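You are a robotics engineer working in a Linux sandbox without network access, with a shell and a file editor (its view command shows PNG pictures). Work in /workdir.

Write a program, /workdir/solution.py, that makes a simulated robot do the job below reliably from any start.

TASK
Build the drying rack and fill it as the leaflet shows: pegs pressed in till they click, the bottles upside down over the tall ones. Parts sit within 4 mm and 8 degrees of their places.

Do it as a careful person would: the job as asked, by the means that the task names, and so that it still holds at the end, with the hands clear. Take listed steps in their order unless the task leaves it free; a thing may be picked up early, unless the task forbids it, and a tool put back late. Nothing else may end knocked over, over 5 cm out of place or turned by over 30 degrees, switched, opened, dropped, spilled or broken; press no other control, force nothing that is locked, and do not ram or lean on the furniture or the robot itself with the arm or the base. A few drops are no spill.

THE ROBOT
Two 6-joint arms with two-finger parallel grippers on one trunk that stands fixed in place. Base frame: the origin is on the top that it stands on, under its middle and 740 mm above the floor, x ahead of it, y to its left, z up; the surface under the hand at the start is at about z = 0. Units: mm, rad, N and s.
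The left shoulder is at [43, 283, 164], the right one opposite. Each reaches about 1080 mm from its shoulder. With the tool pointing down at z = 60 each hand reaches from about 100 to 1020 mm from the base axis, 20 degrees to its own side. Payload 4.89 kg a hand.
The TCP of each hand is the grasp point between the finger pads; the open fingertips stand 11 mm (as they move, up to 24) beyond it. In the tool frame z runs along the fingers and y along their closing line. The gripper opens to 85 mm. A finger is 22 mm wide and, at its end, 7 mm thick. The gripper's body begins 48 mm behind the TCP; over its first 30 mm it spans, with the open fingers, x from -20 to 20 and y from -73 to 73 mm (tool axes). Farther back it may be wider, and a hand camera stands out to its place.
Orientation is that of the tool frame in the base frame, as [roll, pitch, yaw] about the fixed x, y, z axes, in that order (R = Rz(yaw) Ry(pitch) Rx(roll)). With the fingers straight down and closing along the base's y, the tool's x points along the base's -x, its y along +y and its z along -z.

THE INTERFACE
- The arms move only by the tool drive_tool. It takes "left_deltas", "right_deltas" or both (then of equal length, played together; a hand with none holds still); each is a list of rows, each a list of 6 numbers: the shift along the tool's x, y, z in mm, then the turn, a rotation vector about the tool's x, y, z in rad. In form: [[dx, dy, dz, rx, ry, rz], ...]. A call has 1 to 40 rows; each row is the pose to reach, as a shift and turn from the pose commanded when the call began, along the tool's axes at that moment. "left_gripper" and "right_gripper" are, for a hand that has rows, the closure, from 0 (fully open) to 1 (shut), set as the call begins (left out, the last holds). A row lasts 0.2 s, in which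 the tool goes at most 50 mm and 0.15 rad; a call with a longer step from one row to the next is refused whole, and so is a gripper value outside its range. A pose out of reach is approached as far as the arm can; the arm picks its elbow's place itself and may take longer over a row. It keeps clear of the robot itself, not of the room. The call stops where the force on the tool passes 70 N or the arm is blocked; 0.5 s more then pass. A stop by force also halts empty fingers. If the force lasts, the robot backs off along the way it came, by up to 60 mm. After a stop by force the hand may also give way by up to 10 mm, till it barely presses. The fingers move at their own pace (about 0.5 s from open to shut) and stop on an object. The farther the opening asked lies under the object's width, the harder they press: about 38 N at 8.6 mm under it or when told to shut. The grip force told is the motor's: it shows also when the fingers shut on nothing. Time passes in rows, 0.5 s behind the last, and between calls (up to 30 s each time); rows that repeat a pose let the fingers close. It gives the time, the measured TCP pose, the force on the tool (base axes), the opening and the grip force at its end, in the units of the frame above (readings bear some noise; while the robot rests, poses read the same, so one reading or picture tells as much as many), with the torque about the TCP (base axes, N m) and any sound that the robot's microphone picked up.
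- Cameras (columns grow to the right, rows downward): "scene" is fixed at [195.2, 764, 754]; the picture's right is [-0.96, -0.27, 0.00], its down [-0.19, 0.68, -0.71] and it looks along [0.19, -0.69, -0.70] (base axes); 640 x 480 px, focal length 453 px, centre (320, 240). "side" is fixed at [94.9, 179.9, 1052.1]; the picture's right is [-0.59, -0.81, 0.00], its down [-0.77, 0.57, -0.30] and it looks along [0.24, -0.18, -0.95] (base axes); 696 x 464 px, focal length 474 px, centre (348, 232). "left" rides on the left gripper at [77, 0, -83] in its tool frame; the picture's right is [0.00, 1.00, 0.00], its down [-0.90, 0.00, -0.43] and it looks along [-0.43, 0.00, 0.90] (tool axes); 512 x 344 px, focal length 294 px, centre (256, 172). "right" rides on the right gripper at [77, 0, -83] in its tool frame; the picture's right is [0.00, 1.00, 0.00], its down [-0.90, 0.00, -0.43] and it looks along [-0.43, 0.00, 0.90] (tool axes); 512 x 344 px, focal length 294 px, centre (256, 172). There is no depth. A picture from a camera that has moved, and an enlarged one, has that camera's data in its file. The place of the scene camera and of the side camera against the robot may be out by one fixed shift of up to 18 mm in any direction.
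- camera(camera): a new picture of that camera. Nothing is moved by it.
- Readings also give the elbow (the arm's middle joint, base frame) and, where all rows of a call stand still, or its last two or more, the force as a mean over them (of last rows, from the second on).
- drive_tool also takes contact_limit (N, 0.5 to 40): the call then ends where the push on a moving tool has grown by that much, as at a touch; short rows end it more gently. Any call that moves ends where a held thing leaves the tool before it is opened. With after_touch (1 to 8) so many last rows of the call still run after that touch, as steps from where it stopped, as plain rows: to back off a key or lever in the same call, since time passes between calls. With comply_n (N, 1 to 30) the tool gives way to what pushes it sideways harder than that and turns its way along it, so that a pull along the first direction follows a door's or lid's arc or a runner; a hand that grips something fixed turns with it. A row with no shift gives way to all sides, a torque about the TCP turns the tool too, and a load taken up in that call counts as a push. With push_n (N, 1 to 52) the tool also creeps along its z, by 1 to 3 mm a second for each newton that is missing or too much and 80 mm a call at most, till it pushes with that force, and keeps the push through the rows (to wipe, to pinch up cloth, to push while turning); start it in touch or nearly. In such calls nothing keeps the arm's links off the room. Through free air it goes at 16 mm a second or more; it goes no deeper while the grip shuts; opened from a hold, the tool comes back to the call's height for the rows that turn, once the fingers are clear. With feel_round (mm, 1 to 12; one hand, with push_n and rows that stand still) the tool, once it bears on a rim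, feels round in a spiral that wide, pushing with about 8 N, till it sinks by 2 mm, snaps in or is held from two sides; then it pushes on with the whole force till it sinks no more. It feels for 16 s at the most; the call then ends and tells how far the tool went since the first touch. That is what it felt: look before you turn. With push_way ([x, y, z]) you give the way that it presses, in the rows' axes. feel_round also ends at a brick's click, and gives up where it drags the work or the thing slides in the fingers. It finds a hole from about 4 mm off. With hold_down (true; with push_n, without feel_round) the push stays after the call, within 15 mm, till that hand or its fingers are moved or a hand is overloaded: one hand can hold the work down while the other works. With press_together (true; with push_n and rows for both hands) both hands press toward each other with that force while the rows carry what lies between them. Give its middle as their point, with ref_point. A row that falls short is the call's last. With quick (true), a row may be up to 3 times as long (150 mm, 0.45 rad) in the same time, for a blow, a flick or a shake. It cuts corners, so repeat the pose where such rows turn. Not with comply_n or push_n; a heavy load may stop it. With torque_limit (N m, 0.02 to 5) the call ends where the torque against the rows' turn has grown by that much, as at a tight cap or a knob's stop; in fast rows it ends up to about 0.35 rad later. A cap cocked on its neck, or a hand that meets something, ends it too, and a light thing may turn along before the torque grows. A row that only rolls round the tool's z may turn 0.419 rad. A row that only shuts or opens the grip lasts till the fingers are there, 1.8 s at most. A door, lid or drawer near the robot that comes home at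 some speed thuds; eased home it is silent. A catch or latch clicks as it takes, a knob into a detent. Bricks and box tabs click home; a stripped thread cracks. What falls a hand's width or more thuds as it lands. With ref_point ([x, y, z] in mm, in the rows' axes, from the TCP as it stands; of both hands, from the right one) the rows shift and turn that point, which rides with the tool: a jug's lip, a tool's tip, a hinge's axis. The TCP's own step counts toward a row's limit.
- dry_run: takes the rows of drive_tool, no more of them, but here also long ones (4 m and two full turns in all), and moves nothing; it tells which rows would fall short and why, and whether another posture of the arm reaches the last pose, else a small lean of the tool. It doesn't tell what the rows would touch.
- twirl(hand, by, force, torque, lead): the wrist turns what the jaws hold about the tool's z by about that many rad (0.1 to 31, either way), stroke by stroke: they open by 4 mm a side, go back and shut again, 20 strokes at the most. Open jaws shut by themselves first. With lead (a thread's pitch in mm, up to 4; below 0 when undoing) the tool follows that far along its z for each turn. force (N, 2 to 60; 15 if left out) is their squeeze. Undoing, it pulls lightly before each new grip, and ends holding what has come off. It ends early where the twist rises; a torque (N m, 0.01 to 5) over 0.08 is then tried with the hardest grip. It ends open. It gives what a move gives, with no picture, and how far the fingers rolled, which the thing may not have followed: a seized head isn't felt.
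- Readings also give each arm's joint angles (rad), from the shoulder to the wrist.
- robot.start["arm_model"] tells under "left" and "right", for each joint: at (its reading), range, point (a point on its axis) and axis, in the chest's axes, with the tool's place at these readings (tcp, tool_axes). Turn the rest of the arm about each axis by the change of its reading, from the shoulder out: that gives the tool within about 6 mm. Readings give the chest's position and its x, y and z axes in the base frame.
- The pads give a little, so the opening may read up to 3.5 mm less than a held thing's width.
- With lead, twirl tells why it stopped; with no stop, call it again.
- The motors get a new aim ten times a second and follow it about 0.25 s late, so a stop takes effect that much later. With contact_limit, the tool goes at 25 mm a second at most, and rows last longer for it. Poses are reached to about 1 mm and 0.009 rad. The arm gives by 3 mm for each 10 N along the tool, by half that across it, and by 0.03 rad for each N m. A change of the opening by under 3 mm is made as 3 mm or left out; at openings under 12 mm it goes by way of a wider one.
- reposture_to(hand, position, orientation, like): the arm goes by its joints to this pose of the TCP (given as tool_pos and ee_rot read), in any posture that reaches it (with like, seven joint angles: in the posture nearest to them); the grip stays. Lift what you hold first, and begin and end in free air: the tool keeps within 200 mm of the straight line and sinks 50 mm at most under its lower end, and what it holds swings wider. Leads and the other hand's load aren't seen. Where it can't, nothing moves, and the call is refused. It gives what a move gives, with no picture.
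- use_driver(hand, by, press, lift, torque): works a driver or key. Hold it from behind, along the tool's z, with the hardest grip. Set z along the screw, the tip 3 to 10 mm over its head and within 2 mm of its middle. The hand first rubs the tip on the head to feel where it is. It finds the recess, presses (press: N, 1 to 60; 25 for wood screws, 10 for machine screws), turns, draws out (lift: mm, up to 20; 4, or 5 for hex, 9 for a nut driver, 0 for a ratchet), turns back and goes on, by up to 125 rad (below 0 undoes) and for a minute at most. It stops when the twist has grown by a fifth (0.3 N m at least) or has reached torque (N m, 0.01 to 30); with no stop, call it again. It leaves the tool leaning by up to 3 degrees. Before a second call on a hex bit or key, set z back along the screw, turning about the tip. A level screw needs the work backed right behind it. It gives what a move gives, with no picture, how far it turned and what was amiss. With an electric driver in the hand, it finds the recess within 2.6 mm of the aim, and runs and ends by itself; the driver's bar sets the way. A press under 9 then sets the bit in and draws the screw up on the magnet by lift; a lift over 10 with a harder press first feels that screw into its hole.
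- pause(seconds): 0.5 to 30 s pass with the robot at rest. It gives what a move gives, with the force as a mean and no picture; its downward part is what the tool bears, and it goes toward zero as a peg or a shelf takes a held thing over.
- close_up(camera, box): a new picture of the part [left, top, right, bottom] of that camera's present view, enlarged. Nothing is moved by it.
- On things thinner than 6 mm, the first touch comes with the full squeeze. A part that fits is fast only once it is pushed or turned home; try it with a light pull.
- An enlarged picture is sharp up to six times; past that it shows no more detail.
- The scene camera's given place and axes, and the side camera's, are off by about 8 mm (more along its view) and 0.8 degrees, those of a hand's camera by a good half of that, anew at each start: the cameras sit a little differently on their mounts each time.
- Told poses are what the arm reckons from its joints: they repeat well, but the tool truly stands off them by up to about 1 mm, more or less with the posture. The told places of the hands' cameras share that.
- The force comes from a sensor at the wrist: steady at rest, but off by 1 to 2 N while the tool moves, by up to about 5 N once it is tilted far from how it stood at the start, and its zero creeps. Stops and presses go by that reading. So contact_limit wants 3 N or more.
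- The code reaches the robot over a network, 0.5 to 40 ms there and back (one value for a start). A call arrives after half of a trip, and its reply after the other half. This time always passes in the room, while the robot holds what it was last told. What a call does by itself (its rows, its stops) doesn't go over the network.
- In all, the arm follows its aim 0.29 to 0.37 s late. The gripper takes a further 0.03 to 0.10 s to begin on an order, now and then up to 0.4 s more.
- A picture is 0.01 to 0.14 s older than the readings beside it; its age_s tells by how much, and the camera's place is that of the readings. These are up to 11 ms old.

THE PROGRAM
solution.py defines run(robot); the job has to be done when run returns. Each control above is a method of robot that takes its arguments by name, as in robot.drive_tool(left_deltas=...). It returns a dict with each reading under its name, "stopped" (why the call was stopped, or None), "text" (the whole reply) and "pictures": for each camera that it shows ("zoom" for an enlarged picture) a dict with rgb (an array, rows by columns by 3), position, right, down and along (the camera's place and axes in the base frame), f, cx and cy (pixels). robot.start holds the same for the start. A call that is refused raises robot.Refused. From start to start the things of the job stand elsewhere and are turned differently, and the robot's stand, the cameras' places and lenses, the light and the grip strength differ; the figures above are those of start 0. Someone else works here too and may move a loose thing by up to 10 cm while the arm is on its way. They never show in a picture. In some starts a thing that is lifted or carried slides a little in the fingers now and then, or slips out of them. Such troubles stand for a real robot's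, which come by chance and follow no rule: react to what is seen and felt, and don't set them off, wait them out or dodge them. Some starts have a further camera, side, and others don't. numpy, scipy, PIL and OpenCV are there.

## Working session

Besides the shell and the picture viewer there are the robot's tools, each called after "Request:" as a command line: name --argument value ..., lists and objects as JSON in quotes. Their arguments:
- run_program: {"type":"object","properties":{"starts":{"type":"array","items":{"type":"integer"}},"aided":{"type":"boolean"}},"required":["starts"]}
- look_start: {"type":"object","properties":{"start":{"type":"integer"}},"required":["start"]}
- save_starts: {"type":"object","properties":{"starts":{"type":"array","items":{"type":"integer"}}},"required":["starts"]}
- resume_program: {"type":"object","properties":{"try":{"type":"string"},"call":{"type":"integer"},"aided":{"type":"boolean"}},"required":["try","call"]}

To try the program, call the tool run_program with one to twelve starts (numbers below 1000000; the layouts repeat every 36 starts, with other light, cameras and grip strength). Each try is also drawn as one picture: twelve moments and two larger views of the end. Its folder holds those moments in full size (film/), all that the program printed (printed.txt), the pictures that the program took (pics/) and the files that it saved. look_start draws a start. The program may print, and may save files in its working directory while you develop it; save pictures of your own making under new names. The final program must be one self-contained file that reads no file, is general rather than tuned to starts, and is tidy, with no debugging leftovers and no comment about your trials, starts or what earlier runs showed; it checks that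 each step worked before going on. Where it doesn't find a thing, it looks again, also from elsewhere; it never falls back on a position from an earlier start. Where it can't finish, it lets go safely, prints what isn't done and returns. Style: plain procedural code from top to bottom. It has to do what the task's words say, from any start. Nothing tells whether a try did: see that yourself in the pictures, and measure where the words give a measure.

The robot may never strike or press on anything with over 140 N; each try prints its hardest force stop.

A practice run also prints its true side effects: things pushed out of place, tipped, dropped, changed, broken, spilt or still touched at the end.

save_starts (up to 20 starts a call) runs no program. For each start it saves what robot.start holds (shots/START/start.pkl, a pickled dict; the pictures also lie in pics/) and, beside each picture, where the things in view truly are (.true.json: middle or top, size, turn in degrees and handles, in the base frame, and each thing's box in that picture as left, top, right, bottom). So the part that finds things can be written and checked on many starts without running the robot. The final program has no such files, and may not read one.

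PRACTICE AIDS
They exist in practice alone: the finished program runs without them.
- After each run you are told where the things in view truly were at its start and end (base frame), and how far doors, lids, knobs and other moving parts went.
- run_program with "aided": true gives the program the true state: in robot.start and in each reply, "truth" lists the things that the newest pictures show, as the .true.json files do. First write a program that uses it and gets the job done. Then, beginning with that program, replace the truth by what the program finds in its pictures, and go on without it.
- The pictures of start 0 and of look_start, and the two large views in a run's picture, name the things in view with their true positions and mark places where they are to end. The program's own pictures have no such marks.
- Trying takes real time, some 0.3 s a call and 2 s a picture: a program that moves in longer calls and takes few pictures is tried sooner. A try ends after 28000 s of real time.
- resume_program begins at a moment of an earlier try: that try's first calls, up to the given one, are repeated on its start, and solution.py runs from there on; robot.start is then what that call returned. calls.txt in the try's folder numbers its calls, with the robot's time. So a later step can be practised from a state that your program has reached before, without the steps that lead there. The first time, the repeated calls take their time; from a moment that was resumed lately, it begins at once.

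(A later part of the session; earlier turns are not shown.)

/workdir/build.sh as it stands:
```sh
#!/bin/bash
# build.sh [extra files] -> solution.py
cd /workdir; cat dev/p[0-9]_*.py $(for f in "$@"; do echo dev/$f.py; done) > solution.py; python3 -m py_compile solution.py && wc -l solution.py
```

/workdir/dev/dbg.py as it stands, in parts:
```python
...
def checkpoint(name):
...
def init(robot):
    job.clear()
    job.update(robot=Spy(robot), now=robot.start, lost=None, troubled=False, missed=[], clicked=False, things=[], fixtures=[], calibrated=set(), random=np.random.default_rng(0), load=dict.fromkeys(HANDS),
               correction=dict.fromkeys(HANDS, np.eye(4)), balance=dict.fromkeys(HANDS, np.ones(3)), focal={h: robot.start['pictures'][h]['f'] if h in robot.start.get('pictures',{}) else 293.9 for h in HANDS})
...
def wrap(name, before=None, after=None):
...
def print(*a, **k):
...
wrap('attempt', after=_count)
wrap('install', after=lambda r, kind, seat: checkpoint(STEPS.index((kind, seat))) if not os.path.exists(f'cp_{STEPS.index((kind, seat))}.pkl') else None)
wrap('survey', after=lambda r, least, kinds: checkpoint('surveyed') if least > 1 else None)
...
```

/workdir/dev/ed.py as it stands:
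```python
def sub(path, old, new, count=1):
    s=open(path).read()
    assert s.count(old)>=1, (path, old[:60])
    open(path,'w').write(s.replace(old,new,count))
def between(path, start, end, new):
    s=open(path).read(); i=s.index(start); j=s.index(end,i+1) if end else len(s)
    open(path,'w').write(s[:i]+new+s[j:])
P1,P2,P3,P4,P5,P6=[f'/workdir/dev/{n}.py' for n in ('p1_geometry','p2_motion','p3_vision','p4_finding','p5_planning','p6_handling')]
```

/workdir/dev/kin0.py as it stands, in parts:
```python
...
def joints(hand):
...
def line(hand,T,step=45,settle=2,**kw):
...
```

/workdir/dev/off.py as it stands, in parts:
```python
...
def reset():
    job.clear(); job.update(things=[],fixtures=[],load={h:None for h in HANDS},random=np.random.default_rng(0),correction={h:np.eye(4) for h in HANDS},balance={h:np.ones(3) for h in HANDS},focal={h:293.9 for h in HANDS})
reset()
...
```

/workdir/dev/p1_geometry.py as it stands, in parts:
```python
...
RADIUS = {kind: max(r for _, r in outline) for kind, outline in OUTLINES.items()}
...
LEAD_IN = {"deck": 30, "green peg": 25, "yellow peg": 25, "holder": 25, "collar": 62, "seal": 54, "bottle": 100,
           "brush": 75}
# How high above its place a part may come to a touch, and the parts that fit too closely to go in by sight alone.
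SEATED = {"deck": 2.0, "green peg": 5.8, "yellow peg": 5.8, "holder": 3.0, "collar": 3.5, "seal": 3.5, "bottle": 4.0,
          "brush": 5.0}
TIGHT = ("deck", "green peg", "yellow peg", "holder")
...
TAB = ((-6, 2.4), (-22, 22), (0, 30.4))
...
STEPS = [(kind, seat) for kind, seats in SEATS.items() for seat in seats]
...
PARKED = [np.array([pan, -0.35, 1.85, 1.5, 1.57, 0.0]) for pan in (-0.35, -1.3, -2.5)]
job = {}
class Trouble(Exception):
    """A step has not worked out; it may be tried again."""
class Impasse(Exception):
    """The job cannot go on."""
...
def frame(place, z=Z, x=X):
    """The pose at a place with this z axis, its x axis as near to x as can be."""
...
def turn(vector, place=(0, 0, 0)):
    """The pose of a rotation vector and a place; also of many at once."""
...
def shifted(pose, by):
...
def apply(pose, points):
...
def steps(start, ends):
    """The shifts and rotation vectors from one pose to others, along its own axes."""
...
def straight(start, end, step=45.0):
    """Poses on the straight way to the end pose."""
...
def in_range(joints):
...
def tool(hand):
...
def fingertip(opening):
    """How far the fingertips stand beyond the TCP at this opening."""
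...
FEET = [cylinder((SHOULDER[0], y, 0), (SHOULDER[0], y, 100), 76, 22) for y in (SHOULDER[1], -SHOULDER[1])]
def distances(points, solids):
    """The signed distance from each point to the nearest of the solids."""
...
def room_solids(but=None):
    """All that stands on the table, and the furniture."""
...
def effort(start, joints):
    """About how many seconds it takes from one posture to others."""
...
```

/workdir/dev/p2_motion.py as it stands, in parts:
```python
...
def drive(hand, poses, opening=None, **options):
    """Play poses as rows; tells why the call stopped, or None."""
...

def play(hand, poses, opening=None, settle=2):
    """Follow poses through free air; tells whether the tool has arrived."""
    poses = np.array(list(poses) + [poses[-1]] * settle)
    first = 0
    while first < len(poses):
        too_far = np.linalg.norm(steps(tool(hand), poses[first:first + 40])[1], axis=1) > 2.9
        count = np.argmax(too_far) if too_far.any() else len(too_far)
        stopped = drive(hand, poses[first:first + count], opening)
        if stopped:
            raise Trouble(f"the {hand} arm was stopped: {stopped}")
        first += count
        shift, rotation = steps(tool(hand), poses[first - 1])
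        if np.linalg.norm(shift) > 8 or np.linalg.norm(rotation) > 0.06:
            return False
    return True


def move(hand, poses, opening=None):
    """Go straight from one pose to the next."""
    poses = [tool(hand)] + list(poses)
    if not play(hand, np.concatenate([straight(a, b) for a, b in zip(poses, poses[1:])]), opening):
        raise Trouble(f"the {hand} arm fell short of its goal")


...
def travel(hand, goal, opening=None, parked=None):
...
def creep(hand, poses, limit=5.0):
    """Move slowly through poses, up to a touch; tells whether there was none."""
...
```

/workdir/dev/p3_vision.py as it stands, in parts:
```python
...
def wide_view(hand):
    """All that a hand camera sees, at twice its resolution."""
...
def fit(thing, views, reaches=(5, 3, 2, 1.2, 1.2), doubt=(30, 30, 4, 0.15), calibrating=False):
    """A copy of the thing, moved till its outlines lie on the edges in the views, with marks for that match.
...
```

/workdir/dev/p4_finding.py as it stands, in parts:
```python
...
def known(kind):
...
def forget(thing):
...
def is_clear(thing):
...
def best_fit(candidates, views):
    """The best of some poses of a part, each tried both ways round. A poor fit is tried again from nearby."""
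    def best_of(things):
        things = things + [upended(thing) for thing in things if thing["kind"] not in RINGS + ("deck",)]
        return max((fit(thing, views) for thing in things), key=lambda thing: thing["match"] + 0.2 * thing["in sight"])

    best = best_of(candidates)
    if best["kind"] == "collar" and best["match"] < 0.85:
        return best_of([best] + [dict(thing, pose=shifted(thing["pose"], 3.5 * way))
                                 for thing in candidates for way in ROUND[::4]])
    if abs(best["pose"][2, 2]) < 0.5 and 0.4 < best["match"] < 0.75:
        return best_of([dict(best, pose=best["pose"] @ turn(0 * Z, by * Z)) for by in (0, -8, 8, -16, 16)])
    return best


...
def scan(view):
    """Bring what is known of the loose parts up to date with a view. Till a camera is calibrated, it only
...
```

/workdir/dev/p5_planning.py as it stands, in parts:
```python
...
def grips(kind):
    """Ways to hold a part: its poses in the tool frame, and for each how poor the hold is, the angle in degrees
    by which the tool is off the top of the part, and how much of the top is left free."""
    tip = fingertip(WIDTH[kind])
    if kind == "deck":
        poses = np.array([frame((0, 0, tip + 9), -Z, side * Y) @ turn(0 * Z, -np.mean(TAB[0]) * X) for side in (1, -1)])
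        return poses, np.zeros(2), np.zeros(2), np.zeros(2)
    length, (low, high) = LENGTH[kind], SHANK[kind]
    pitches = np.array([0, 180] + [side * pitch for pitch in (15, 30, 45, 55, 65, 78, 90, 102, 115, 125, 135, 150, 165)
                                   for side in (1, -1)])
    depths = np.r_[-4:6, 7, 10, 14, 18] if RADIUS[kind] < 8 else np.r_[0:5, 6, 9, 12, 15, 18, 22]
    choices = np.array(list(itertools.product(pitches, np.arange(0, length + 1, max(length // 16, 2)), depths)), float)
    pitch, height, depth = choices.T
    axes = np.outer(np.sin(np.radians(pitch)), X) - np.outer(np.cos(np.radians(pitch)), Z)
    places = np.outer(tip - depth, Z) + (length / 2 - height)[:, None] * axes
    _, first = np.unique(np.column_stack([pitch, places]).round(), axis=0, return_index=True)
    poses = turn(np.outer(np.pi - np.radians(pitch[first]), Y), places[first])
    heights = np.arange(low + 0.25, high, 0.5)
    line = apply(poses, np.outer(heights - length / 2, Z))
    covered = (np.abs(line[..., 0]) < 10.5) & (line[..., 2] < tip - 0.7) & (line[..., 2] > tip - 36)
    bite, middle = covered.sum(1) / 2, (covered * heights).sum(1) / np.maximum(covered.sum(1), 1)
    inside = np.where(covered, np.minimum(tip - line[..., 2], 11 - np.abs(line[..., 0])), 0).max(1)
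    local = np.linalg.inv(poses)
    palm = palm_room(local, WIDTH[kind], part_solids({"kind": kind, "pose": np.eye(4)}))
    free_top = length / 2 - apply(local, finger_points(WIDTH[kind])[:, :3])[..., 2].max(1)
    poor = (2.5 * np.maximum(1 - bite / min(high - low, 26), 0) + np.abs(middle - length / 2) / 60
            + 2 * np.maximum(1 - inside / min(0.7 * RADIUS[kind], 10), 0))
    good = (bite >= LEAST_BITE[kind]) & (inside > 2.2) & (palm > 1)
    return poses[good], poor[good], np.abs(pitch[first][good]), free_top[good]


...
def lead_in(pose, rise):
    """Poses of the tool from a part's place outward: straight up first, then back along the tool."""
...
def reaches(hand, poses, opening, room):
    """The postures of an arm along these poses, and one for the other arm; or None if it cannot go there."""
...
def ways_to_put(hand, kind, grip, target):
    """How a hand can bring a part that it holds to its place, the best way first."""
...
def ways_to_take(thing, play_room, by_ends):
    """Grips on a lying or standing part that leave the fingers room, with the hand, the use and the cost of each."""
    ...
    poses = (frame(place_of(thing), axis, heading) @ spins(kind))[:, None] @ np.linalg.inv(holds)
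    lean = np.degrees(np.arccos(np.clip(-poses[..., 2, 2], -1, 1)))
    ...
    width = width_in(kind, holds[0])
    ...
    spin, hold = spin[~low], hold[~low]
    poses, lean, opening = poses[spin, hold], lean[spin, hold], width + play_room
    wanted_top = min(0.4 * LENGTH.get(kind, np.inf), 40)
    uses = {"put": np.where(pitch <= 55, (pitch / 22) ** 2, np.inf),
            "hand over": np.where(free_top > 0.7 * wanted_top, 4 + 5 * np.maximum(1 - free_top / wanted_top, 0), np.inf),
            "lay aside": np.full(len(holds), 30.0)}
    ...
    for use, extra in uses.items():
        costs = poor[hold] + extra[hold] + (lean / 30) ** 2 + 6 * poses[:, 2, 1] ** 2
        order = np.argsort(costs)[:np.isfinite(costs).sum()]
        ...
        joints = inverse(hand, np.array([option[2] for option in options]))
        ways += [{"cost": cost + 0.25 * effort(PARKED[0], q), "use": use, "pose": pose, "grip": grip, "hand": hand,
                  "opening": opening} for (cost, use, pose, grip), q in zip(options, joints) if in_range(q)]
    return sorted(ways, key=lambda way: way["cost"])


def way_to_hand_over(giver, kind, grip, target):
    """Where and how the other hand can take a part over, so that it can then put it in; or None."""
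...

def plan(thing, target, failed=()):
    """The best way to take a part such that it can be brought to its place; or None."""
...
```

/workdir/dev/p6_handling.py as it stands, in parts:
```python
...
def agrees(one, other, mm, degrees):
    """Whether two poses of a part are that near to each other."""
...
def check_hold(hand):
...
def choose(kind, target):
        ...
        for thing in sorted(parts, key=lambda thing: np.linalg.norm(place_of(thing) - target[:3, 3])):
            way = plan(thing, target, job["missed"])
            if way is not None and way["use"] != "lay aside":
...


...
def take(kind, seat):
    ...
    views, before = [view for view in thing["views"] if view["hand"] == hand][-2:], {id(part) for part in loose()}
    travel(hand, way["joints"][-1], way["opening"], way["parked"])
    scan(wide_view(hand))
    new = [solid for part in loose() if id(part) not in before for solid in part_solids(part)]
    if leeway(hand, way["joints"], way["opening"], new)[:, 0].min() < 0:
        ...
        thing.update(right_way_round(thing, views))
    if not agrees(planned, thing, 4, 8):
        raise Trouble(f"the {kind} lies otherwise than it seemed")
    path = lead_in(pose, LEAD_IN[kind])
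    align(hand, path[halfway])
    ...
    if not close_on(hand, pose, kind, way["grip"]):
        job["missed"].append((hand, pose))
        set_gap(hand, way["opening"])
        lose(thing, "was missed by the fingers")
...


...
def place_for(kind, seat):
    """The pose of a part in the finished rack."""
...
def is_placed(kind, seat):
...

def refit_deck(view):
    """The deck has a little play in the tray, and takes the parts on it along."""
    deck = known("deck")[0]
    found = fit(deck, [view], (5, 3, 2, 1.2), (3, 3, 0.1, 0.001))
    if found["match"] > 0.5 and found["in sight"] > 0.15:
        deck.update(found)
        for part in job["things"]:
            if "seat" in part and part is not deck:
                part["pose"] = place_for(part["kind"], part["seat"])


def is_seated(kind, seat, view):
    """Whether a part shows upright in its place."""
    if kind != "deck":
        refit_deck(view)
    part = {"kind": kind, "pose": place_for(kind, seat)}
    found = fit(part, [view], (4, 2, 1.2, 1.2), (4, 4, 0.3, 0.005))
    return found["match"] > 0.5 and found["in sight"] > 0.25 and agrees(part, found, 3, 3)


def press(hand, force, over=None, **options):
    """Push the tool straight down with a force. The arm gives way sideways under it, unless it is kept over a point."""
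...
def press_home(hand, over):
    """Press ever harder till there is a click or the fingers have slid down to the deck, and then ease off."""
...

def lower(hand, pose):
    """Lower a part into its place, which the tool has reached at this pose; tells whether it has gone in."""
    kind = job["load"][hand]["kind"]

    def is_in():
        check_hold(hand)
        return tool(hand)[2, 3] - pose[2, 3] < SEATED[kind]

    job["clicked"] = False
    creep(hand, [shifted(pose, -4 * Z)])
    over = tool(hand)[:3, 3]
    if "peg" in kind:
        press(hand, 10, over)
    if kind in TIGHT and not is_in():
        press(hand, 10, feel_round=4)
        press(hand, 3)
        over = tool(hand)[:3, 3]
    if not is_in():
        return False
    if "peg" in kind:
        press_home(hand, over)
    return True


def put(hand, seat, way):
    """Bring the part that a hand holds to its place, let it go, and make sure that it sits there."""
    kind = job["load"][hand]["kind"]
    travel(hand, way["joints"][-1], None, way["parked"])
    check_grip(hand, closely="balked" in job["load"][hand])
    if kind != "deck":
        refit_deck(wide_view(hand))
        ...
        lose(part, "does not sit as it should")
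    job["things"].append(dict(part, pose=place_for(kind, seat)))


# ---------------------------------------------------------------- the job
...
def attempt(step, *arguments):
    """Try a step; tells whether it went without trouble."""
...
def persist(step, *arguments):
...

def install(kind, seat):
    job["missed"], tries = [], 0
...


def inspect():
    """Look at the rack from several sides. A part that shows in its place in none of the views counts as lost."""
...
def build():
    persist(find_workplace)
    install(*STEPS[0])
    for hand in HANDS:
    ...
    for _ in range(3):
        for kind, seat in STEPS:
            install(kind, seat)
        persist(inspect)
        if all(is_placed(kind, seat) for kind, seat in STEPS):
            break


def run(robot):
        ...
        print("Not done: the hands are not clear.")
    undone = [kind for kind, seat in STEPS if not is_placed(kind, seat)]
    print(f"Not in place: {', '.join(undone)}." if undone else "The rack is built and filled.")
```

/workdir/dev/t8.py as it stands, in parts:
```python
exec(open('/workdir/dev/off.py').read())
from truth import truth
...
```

```bash
cd /workdir && cp -r dev /tmp/dev_bak5 && cat > /tmp/e.py <<'E'
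exec(open('/workdir/dev/ed.py').read())
# 1 play
between(P2 if 'def play' in open(P2).read() else P1, 'def play(', 'def move(', '''def play(hand, poses, opening=None):
    """Follow poses through free air; tells whether the tool has arrived."""
    poses = list(poses) + [poses[-1]] * 2
    while poses:
        poses[:1] = straight(tool(hand), poses[0], 48)
        too_far = np.linalg.norm(steps(tool(hand), np.array(poses[:40]))[1], axis=1) > 2.9
        count = np.argmax(too_far) if too_far.any() else len(too_far)
        rows, poses = poses[:count], poses[count:]
        stopped = drive(hand, rows, opening)
        if stopped:
            raise Trouble(f"the {hand} arm was stopped: {stopped}")
        shift, rotation = steps(tool(hand), rows[-1])
        if np.linalg.norm(shift) > 8 or np.linalg.norm(rotation) > 0.06:
            return False
    return True


''')
sub(P1,'"bottle": 4.0,\n          "brush": 5.0}','"bottle": 10.0,\n          "brush": 20.0}')
sub(P1,'"collar": 3.5, "seal": 3.5, "bottle": 10.0','"collar": 6.0, "seal": 3.5, "bottle": 10.0')
# deck grips at several heights
sub(P5,'''        poses = np.array([frame((0, 0, tip + 9), -Z, side * Y) @ turn(0 * Z, -np.mean(TAB[0]) * X) for side in (1, -1)])
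        return poses, np.zeros(2), np.zeros(2), np.zeros(2)
''','''        poses = np.array([frame((0, 0, tip + height), -Z, side * Y) for height in (9, 15, 20) for side in (1, -1)])
        return poses @ turn(0 * Z, -np.mean(TAB[0]) * X), np.arange(6) // 2, np.zeros(6), np.zeros(6)
''')
sub(P5,'''            + 2 * np.maximum(1 - inside / min(0.7 * RADIUS[kind], 10), 0))''','''            + 2 * np.maximum(1 - inside / min(0.7 * RADIUS[kind], 10), 0) + 2.5 * np.maximum(3 - mean_depth, 0))''')
sub(P5,'''    local = np.linalg.inv(poses)
''','''    mean_depth = (covered * (tip - line[..., 2])).sum(1) / np.maximum(covered.sum(1), 1)
    local = np.linalg.inv(poses)
''')
sub(P5,'''    poses, lean, opening = poses[spin, hold], lean[spin, hold], width + play_room
''','''    poses, lean, opening = poses[spin, hold], lean[spin, hold], width + play_room
    corners_out = [(x, y, fingertip(opening)) for x in (-11, 11) for y in (-opening / 2 - 10, opening / 2 + 10)]
    cramped = 0.4 * np.maximum(6 - distances(apply(poses, corners_out), FEET).min(1), 0) + (play_room < 8)
''')
sub(P5,'''costs = poor[hold] + extra[hold] + (lean / 30) ** 2''','''costs = poor[hold] + extra[hold] + cramped + (lean / 30) ** 2''')
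sub(P5,'''        ways += [{"cost": cost + 0.25 * effort(PARKED[0], q), "use": use, "pose": pose, "grip": grip, "hand": hand,
                  "opening": opening} for (cost, use, pose, grip), q in zip(options, joints) if in_range(q)]
    return sorted(ways, key=lambda way: way["cost"])
''','''        strains = 0.25 * effort(PARKED[0], joints) + 10 * np.maximum(0.9 - joints[:, 2], 0)
        ways += [{"cost": cost + strain, "use": use, "pose": pose, "grip": grip, "hand": hand, "opening": opening}
                 for (cost, use, pose, grip), strain, fine in zip(options, strains, in_range(joints)) if fine]
    return ways
''')
between(P5,'def plan(',None,'''def has_failed(way):
    """Whether much the same way to take a part has been tried in vain."""
    return any(hand == way["hand"] and np.allclose(pose[:3], way["pose"][:3], atol=(0.1, 0.1, 0.1, 20))
               for hand, pose in job["failed"])


def plan(thing, target):
    """The best way to take a part such that it can be brought to its place; or None."""
    kind, room, fallback, tries = thing["kind"], room_solids(but=thing), None, 0
    for by_ends in (False, True) if kind == "yellow peg" else (False,):
        ways = ways_to_take(thing, 8, by_ends) + ways_to_take(thing, 4.5, by_ends)
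        for way in sorted(ways, key=lambda way: way["cost"]):
            if way["use"] == "hand over" and tries > 20 or way["use"] == "lay aside" and fallback or has_failed(way):
                continue
            found = reaches(way["hand"], lead_in(way["pose"], LEAD_IN[kind]), way["opening"], room)
            if found is None:
                continue
            way["joints"], way["parked"] = found
            if way["use"] == "lay aside":
                fallback = way
                continue
            tries += way["use"] == "hand over"
            kept = job["things"]
            forget(thing)
            if way["use"] == "put":
                onward = next(ways_to_put(way["hand"], kind, way["grip"], target), None)
            else:
                onward = way_to_hand_over(way["hand"], kind, way["grip"], target)
            job["things"] = kept
            if onward is not None:
                return way
    return fallback
''')
sub(P6,'plan(thing, target, job["missed"])','plan(thing, target)')
sub(P6,'''    travel(hand, way["joints"][-1], way["opening"], way["parked"])
    scan(wide_view(hand))
    new =''','''    job["failed"].append((hand, pose))
    travel(hand, way["joints"][-1], way["opening"], way["parked"])
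    scan(wide_view(hand))
    new =''')
sub(P6,'''        job["missed"].append((hand, pose))
''','')
sub(P6,'''    if not agrees(planned, thing, 4, 8):
''','''    if not agrees(planned, thing, 4, 8):
        job["failed"].pop()
''')
sub(P6,'''    job["things"].append(dict(part, pose=place_for(kind, seat)))
''','''    job["things"].append(dict(part, pose=place_for(kind, seat)))
    job["failed"] = []
''')
# deck guard
between(P6,'def refit_deck(','def is_seated(','''def refit_deck(view):
    """The deck has a little play in the tray, and takes the parts on it along. It may also have been lifted out."""
    deck = known("deck")[0]
    level = fit(deck, [view], (5, 3, 2, 1.2), (3, 3, 0.1, 0.001))
    free = fit(deck, [view], (12, 10, 8, 5, 3, 2, 1.2), (20, 20, 8, 0.1))
    is_lifted = is_clear(free) and free["match"] > level["match"] + 0.15 and not agrees(level, free, 3, 1.5)
    if is_lifted or level["match"] > 0.5 and level["in sight"] > 0.15:
        deck.update(free if is_lifted else level)
        for part in job["things"]:
            if "seat" in part and part is not deck:
                part["pose"] = place_for(part["kind"], part["seat"])
    if is_lifted:
        del deck["seat"]
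        deck["views"] = [view]
        raise Trouble("the deck has come out of the tray")


''')
between(P6,'def lower(','def put(','''def lower(hand, pose):
    """Lower a part into its place, which the tool has reached at this pose; tells whether it has gone in."""
    kind = job["load"][hand]["kind"]
    job["clicked"] = False
    creep(hand, [shifted(pose, -4 * Z)])
    over = tool(hand)[:3, 3]
    enough = max(pose[2, 3] + SEATED[kind], over[2] - 1 if "peg" in kind else 0)

    def is_in():
        check_hold(hand)
        return tool(hand)[2, 3] < enough

    if "peg" in kind:
        press(hand, 10, over)
    if kind in TIGHT and not is_in():
        press(hand, 10, feel_round=4)
        press(hand, 3)
        over = tool(hand)[:3, 3]
    if "peg" not in kind:
        return is_in()
    if not is_in():
        press(hand, 20, over)
        press(hand, 3, over)
    if not job["clicked"] and not (is_in() and tool(hand)[2, 3] > pose[2, 3] + 1):
        return False
    press_home(hand, over)
    return True


''')
between(P6,'def install(','def inspect(','''def undone(steps_to_do=STEPS):
    return [step for step in steps_to_do if not is_placed(*step)]


def install(steps_to_do):
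    """Work on the first step that is not done, till all are."""
    tries = collections.Counter()
    while undone(steps_to_do):
        step = undone(steps_to_do)[0]
        tries[step] += 1
        if tries[step] > 24:
            raise Impasse(f"the {step[0]} could not be put in")
        attempt(advance, *step)


''')
sub(P6,'install(*STEPS[0])','install(STEPS[:1])')
sub(P6,'''        for kind, seat in STEPS:
            install(kind, seat)
        persist(inspect)
        if all(is_placed(kind, seat) for kind, seat in STEPS):
            break
''','''        install(STEPS)
        persist(inspect)
        if not undone():
            break
''')
sub(P6,'missed=[]','failed=[]')
sub(P6,'''    undone = [kind for kind, seat in STEPS if not is_placed(kind, seat)]
    print(f"Not in place: {', '.join(undone)}." if undone else''','''    print(f"Not in place: {', '.join(kind for kind, _ in undone())}." if undone() else''')
sub(P4,'''    if abs(best["pose"][2, 2]) < 0.5 and 0.4 < best["match"] < 0.75:''','''    if best["kind"] == "brush" or abs(best["pose"][2, 2]) < 0.5 and 0.4 < best["match"] < 0.75:''')
D='/workdir/dev/dbg.py'
s=open(D).read().replace('missed=[]','failed=[]').replace("wrap('install', after=lambda r, kind, seat: checkpoint(STEPS.index((kind, seat))) if not os.path.exists(f'cp_{STEPS.index((kind, seat))}.pkl') else None)","wrap('put', after=lambda r, *a: checkpoint(16 - len(undone())) if not os.path.exists(f'cp_{16 - len(undone())}.pkl') else None)")
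open(D,'w').write(s)
for f in ('off','t8','t10','t11'):
    p=f'/workdir/dev/{f}.py'; s=open(p).read().replace('missed=[]','failed=[]'); open(p,'w').write(s)
sub('/workdir/dev/off.py','job.update(things=[],','job.update(failed=[],things=[],')
E
python3 /tmp/e.py && cat dev/t8.py dev/t10.py
```

```text
exec(open('/workdir/dev/off.py').read())
from truth import truth
SIGN=int(sys.argv[2]) if len(sys.argv)>2 else 1
def world(s,stage):
    reset(); job['now']={}
    for h in HANDS:
        T=forward(h,PARKED[0])[0]; job['now'].update({h+'_tool_pos':T[:3,3],h+'_ee_rot':Rotation.from_matrix(T[:3,:3]).as_euler('xyz'),h+'_joint angles':np.insert(PARKED[0],2,0),h+'_finger_gap':85.})
    T=truth(s); seal=max([t['centre'] for t in T if 'seal' in t['name']],key=lambda c:c[1]); tp=frame([seal[0]+5,seal[1]+180,0])
    tray={'kind':'tray','pose':tp}; set_fixtures(tray); leaf={'kind':'leaflet','pose':tp@frame(LEAFLET_MIDDLE,LEAFLET_FACING)}
    job['things']=[tray,leaf,{'kind':'deck','pose':shifted(tp,23.6*Z)}]
    for t in T:
        kind=next((k for k in ('holder','bottle','collar','seal','brush','green peg','yellow peg') if k in t['name']),None)
        if kind is None: continue
        lying=t['tilt']>45; y=np.radians(t['yaw'])
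        ax=np.array([-np.sin(y),np.cos(y),0])*SIGN if lying else (-Z if kind=='bottle' else Z)
        job['things'].append({'kind':kind,'pose':frame(np.array(t['centre'])+(0.5*Z if lying else 0),ax),'views':[]})
    return tp
def tgt(kind,deck,i):
    xy={'green peg':GREEN_SOCKETS,'yellow peg':YELLOW_SOCKETS,'holder':[HOLDER_SEAT],'collar':YELLOW_SOCKETS[:2],'seal':YELLOW_SOCKETS[2:],'bottle':GREEN_SOCKETS,'brush':[HOLDER_SEAT]}[kind][i]
    return deck@frame(list(xy)+[LENGTH[kind]/2+(3 if kind=='brush' else 0)])
if __name__=='__main__':
  print(forward('right',PARKED[0])[0][:3,3],{k:len(grips(k)[0]) for k in OUTLINES})
  for s in eval(sys.argv[1]):
    world(s,0); deck=known('deck')[0]['pose']; out=[]
    for kind in ('green peg','yellow peg','holder','collar','seal','bottle','brush'):
        for i,t in enumerate(known(kind)):
            t0=time.time(); w=plan(t,tgt(kind,deck,i)); dt=time.time()-t0
            if w is None: out.append(f'{kind[:3]} NONE {place_of(t)}')
            else:
                lean=angle(w['pose'][:3,2],-Z); m=w.get('meeting')
                out.append(f"{kind[:3]} {w['hand'][0]}{w['use'][0]}{lean:.0f}"+(f"/{angle(m['grip'][:3,2],-Z):.0f}" if m else '')+('t' if w['opening']<WIDTH[kind]+6 else '')+('' if np.allclose(w['parked'],PARKED[0]) else 'P')+(f' {dt:.1f}s' if dt>1.5 else ''))
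            forget(t); job['things'].append({'kind':kind,'pose':tgt(kind,deck,i)})
    print(s,'; '.join(out),flush=True)
# Monte Carlo: yellow pegs at random places near the left base
__name__='x'; exec(open('/workdir/dev/t8.py').read())
rng=np.random.default_rng(int(sys.argv[1])); C=collections.Counter()
for n in range(int(sys.argv[3])):
    s=int(rng.integers(36)); world(s,0); deck=known('deck')[0]['pose']
    for i,t in enumerate(known('green peg')): forget(t); job['things'].append({'kind':'green peg','pose':tgt('green peg',deck,i)})
    for t in known('yellow peg'): forget(t)
    while True:
        p=np.r_[rng.uniform((130,240),(280,450)),0]; a=rng.uniform(0,2*np.pi); ax=np.array([np.cos(a),np.sin(a),0])
        g=[ground(p+k*ax) for k in(-16,0,16)]
        if len(set(g))>1 or np.hypot(p[0]-60,p[1]-420)<105: continue
        p[2]=g[0]+6.5; line=p+np.outer(np.linspace(-20,20,9),ax)
        if distances(line,room_solids()+FEET).min()>6.4: break
    t={'kind':'yellow peg','pose':frame(p,ax),'views':[]}; job['things'].append(t); t0=time.time()
    w=plan(t,tgt('yellow peg',deck,0)); key='NONE' if w is None else w['use']+(' ends' if abs(w['grip'][1,2])>.7 else '')
    if w and w['use']=='lay aside':
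        forget(t); l=way_to_lay_aside(w['hand'],'yellow peg',w['grip'])
        if l is None: key+=' FAIL'
        else:
            t={'kind':'yellow peg','pose':l['pose']@w['grip'],'views':[]}; job['things'].append(t); w2=plan(t,tgt('yellow peg',deck,0))
            if w2 is None or w2['use']=='lay aside': key+=' AGAIN'
    C[key]+=1
    if key=='NONE' or key[-1].isupper(): print(s,key,p,ax,'r',np.hypot(p[0]-60,p[1]-420).round(),'tray',place_of(known('tray')[0]),f'{time.time()-t0:.1f}s',flush=True)
print(C)
```

```bash
cd /workdir && (timeout 570 python3 dev/t8.py "range(0,36,2)" > /tmp/o1.txt 2>&1 &  timeout 570 python3 dev/t8.py "range(1,36,2)" > /tmp/o2.txt 2>&1; wait); cat /tmp/o1.txt /tmp/o2.txt | cut -c1-260
```

```text
[ 430.37 -412.34  348.96] {'green peg': 4557, 'yellow peg': 4172, 'holder': 4978, 'collar': 2382, 'seal': 978, 'bottle': 2791, 'brush': 865}
0 gre rp0 2.9s; gre rp0 2.5s; gre rp0; yel lp45; yel ll35; yel lh35; hol lp0P 2.9s; col lp15; col lp0; sea rp0; sea rp0; bot rh0 2.4s; bot rh0 1.8s; bot rh0; bru rp0
2 gre rp0 2.6s; gre rp0 2.5s; gre rp0 2.1s; yel lh35; yel lh35; yel lp45; hol rp15 2.0s; col rp0; col lp0; sea rp0; sea rp0; bot lh0 2.2s; bot rh12 2.6s; bot rh0; bru rp0
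4 gre rp0 2.7s; gre rp0 2.6s; gre rp0 1.5s; yel lh12; yel lh35 3.0s; yel lh12; hol lp0P 2.0s; col lp30; col rp0P; sea rp0; sea rp0; bot lh0 2.5s; bot rh0 1.9s; bot rh0 2.0s; bru rp0
6 gre rp0 2.8s; gre rp0 3.0s; gre rp0 1.8s; yel rl35P; yel ll35; yel rl15P; hol lp0P 2.3s; col rp0; col lp0; sea rp0; sea rp0; bot lh0 2.0s; bot rh0 2.0s; bot rh0; bru rp0
8 gre rp0 2.9s; gre rp0 2.5s; gre lp0P 2.2s; yel lh0; yel rh15P; yel rh15tP; hol rp15 2.6s; col rp0; col lp0; sea rp0; sea rp0; bot rh0 2.4s; bot rh0 1.6s; bot rh0 1.6s; bru rp0
10 gre lp0P 3.8s; gre rp15 3.2s; gre rp15 3.4s; yel lp45; yel lh0; yel rh0P; hol rp15 2.5s; col rp0P; col lp0; sea rp0; sea rp15; bot rh0 2.2s; bot rh0; bot rh0; bru rp0
12 gre rp0 2.9s; gre rp0 2.4s; gre rp0 2.5s; yel NONE [163.  388.    6.5]; yel lh12; yel ll38; hol lp0P 1.8s; col rp0P; col rp0; sea rp0; sea rp0; bot lh0 2.3s; bot rh0 1.8s; bot rh0; bru rp0
14 gre rp0 3.1s; gre rp0 2.7s; gre lp0P 2.3s; yel rh0P; yel lh0; yel rh0P; hol rp0 2.3s; col rp15P; col lp0; sea rp0; sea rp0; bot rh0 3.3s; bot rh0; bot rh0; bru rp0
16 gre rp0 2.8s; gre rp0 2.9s; gre lp0P 2.3s; yel lh0; yel rh0P; yel rh0P; hol rp15 3.1s; col lp15; col lp0; sea rp0; sea rp0; bot rh0 1.9s; bot rh0 2.9s; bot rh0; bru rp0
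18 gre rp0 3.0s; gre rp0 2.8s; gre rp0 2.0s; yel ll30; yel lh0; yel rh15P; hol lp0P 2.1s; col rp0P; col lp0; sea rp0; sea rp0; bot lh0 1.9s; bot rh0 1.6s; bot rh0; bru rp0
20 gre rp0 3.0s; gre rp0 3.5s; gre lp0P 3.5s; yel lh0; yel rh0P; yel rh12P; hol rp15 2.7s; col rp0P; col lp0; sea rp0; sea rp0; bot rh0 1.9s; bot rh0; bot rh0 2.1s; bru rp0
22 gre rp0 3.5s; gre rp0 3.1s; gre lp0P 2.2s; yel rh0P; yel lh0; yel lp45; hol lh0P 1.7s; col rp0P; col lp0; sea rp0; sea rp0; bot rh0 1.8s; bot rh0; bot rh0 1.7s; bru rp0
24 gre rp0 3.3s; gre rp0 2.5s; gre lp0P 2.2s; yel rh0P; yel lp45; yel rh0P; hol lh0P 1.7s; col rp0; col lp0; sea rp0; sea rp0; bot rh0 1.5s; bot rh0; bot rh0; bru rp0
26 gre rp0 2.8s; gre rp0 2.4s; gre rp0; yel lh25; yel lh12; yel rl12P; hol rp0 2.9s; col lp15; col lp0; sea rp0; sea rp0; bot lh0 1.8s; bot rh32 1.8s; bot rh0 1.7s; bru rp0
28 gre rp0 3.1s; gre rp0 2.9s; gre lp0P 2.3s; yel rh0P; yel rh12P; yel rh0; hol rp15 3.3s; col rp0P; col lp0; sea rp0; sea rp0; bot rh0; bot rh0 1.8s; bot rh0; bru rp0
30 gre rp0 2.8s; gre rp0 2.7s; gre lp0P 2.0s; yel rh0P; yel rl0P; yel rh0P; hol rp0 3.5s; col rp0; col lp0; sea rp0; sea rp0; bot lh0 2.0s; bot rh0; bot rh0; bru rp0
32 gre rp0 2.7s; gre rp0 2.6s; gre rp0 1.5s; yel lh12; yel rp45P; yel lh12; hol lp0P 2.2s; col rp15P; col lp0; sea rp0; sea rp0; bot rh0 2.6s; bot rh0 1.8s; bot rh0; bru rp0
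34 gre rp0 2.9s; gre rp0 2.7s; gre rp0 1.6s; yel lh12; yel rh0P; yel lp45; hol lp0P; col rp15P; col rp0; sea rp0; sea rp15; bot lh0 1.8s; bot rh0; bot rh0 1.8s; bru rp0
[ 430.37 -412.34  348.96] {'green peg': 4557, 'yellow peg': 4172, 'holder': 4978, 'collar': 2382, 'seal': 978, 'bottle': 2791, 'brush': 865}
1 gre rp0 3.2s; gre rp0 2.9s; gre lp0P 2.7s; yel rh0P; yel rh0P; yel rh12P; hol rp15 2.9s; col rp0; col lp0; sea rp0; sea rp0; bot rh0 2.9s; bot rh0 2.5s; bot rh0; bru rp0
3 gre rp0 2.9s; gre rp0 2.9s; gre lp0P 3.0s; yel rh12P; yel rh0P; yel lp45; hol rp15 3.7s; col rp0; col rp15P; sea rp0; sea rp0; bot rh0 2.0s; bot rh0 1.6s; bot rh19 1.6s; bru rp0
5 gre rp0 3.0s; gre rp0 2.6s; gre lp0P 2.1s; yel lh0; yel lh25; yel lh12; hol rp15 2.6s; col rp0P; col lp0; sea rp0; sea rp0; bot rh0 1.9s; bot rh0 2.1s; bot rh0; bru rp0
7 gre rp0 2.7s; gre lp0P 3.1s; gre rp15 3.2s; yel rh25P; yel rh0P; yel rh0P; hol rp15 3.5s; col rp0P; col lp0; sea rp0; sea lp0; bot rh0 2.0s; bot rh0 1.7s; bot rh0 1.8s; bru rp0
9 gre rp0 2.7s; gre rp0 2.5s; gre rp0; yel lp45; yel NONE [203.  361.   12.5]; yel lh12; hol lh0P 1.6s; col rp0; col lp0; sea rp0; sea rp0; bot lh0 1.9s; bot rh0 1.7s; bot rh15; bru rp0
11 gre rp0 3.1s; gre rp0 2.9s; gre lp0P 2.2s; yel lh25 1.6s; yel lh0; yel rh0P; hol rp0 2.9s; col rp0P; col lp0; sea rp15; sea rp0; bot rh0; bot rh0; bot rh0 1.9s; bru rp0
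13 gre rp0 3.1s; gre rp0 3.8s; gre rp0 1.6s; yel lp45; yel rh25P; yel lh12; hol lp0P 3.5s; col rp0; col rp0P; sea rp0; sea rp0; bot lh0 1.8s; bot rh0; bot rh0; bru rp0
15 gre rp0 3.2s; gre rp0 4.1s; gre lp0P 2.5s; yel lh0; yel rh0P; yel rh0P; hol lp0P 2.4s; col rp15P; col lp0; sea rp0; sea rp0; bot rh0 2.0s; bot rh0 1.6s; bot rh0; bru rp0
17 gre rp0 2.7s; gre rp0 2.5s; gre rp0 1.8s; yel lp45; yel rh25P 2.3s; yel rh12P; hol lp0P 1.6s; col lp15; col rp0P; sea rp0; sea rp0; bot rh0 1.7s; bot rh0 1.7s; bot rh0; bru rp0
19 gre rp0 3.0s; gre rp0 3.6s; gre lp0P 3.7s; yel lh12; yel lh0; yel rh12; hol lp15P 2.4s; col rp0P; col lp45 5.5s; sea rp0; sea lp45P; bot rh0 1.7s; bot rh0 2.7s; bot rh0 2.2s; bru rp0
21 gre rp0 2.7s; gre rp0 2.5s; gre lp0P 2.4s; yel lh12; yel rh0P; yel rl25P; yel lh25; col rp0; col lp0; sea rp0; sea rp0; bot rh0 2.1s; bot rh0 2.3s; bot rh0; bru rp0
23 gre rp0 3.0s; gre rp0 2.5s; gre rp0 1.6s; yel lh25; yel lh12; yel lh0; hol rp0 1.8s; col rp15P; col rp0P; sea rp0; sea rp0; bot rh0 1.9s; bot rh0 2.4s; bot rh0; bru rp0
25 gre rp0 2.9s; gre rp0 2.7s; gre lp0P 2.4s; yel rh12P; yel rh0P; yel rh0; hol lp0P 2.8s; col rp0; col lp0; sea rp0; sea rp0; bot rh0 2.1s; bot rh0 2.3s; bot rh0 1.9s; bru rp0
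27 gre rp0 2.7s; gre lp0P 2.9s; gre rp15 3.2s; yel rh12P; yel lp47; yel rh12tP; hol lp15P 4.6s; col rp0P; col lp0; sea rp0; sea lp0; bot lh0 2.1s; bot rh12 2.4s; bot rh0; bru rp0
29 gre rp0 2.8s; gre rp0 2.6s; gre lp0P 2.4s; yel rh0P; yel rh12P; yel rh12P; hol rp15 2.3s; col rp0; col lp0; sea rp0; sea rp0; bot rh0 2.2s; bot rh0 1.9s; bot rh0; bru rp0
31 gre rp0 2.9s; gre rp0 2.6s; gre lp0P 2.0s; yel rh0P; yel rh0; yel rh0P; hol rp15 2.7s; col rp0; col lp0; sea rp0; sea rp0; bot rh0 1.8s; bot rh15; bot rh0; bru rp0
33 gre rp0 2.8s; gre rp0 2.3s; gre rp0; yel lh35; yel lp45; yel rl15P; hol rp0 2.6s; col lp15; col rp0P; sea rp0; sea rp0; bot lh0 1.9s; bot rh0; bot rh0; bru rp0
35 gre rp0 3.1s; gre rp0 3.0s; gre lp0P 2.2s; yel rh0P; yel rh0P; yel lh12; hol rp15 2.5s; col rp0; col lp0; sea rp0; sea rp0; bot lh0 1.9s; bot rh0; bot rh0; bru rp0
```

```bash
cd /workdir
./build.sh dbg e7 && grep -n "def lower" -A32 solution.py | head -40
```

```text
2007 solution.py
1749:def lower(hand, pose):
1750-    """Lower a part into its place, which the tool has reached at this pose; tells whether it has gone in."""
1751-    kind = job["load"][hand]["kind"]
1752-    job["clicked"] = False
1753-    creep(hand, [shifted(pose, -4 * Z)])
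1754-    over = tool(hand)[:3, 3]
1755-    enough = max(pose[2, 3] + SEATED[kind], over[2] - 1 if "peg" in kind else 0)
1756-
1757-    def is_in():
1758-        check_hold(hand)
1759-        return tool(hand)[2, 3] < enough
1760-
1761-    if "peg" in kind:
1762-        press(hand, 10, over)
1763-    if kind in TIGHT and not is_in():
1764-        press(hand, 10, feel_round=4)
1765-        press(hand, 3)
1766-        over = tool(hand)[:3, 3]
1767-    if "peg" not in kind:
1768-        return is_in()
1769-    if not is_in():
1770-        press(hand, 20, over)
1771-        press(hand, 3, over)
1772-    if not job["clicked"] and not (is_in() and tool(hand)[2, 3] > pose[2, 3] + 1):
1773-        return False
1774-    press_home(hand, over)
1775-    return True
1776-
1777-
1778-def put(hand, seat, way):
1779-    """Bring the part that a hand holds to its place, let it go, and make sure that it sits there."""
1780-    kind = job["load"][hand]["kind"]
1781-    travel(hand, way["joints"][-1], None, way["parked"])
```

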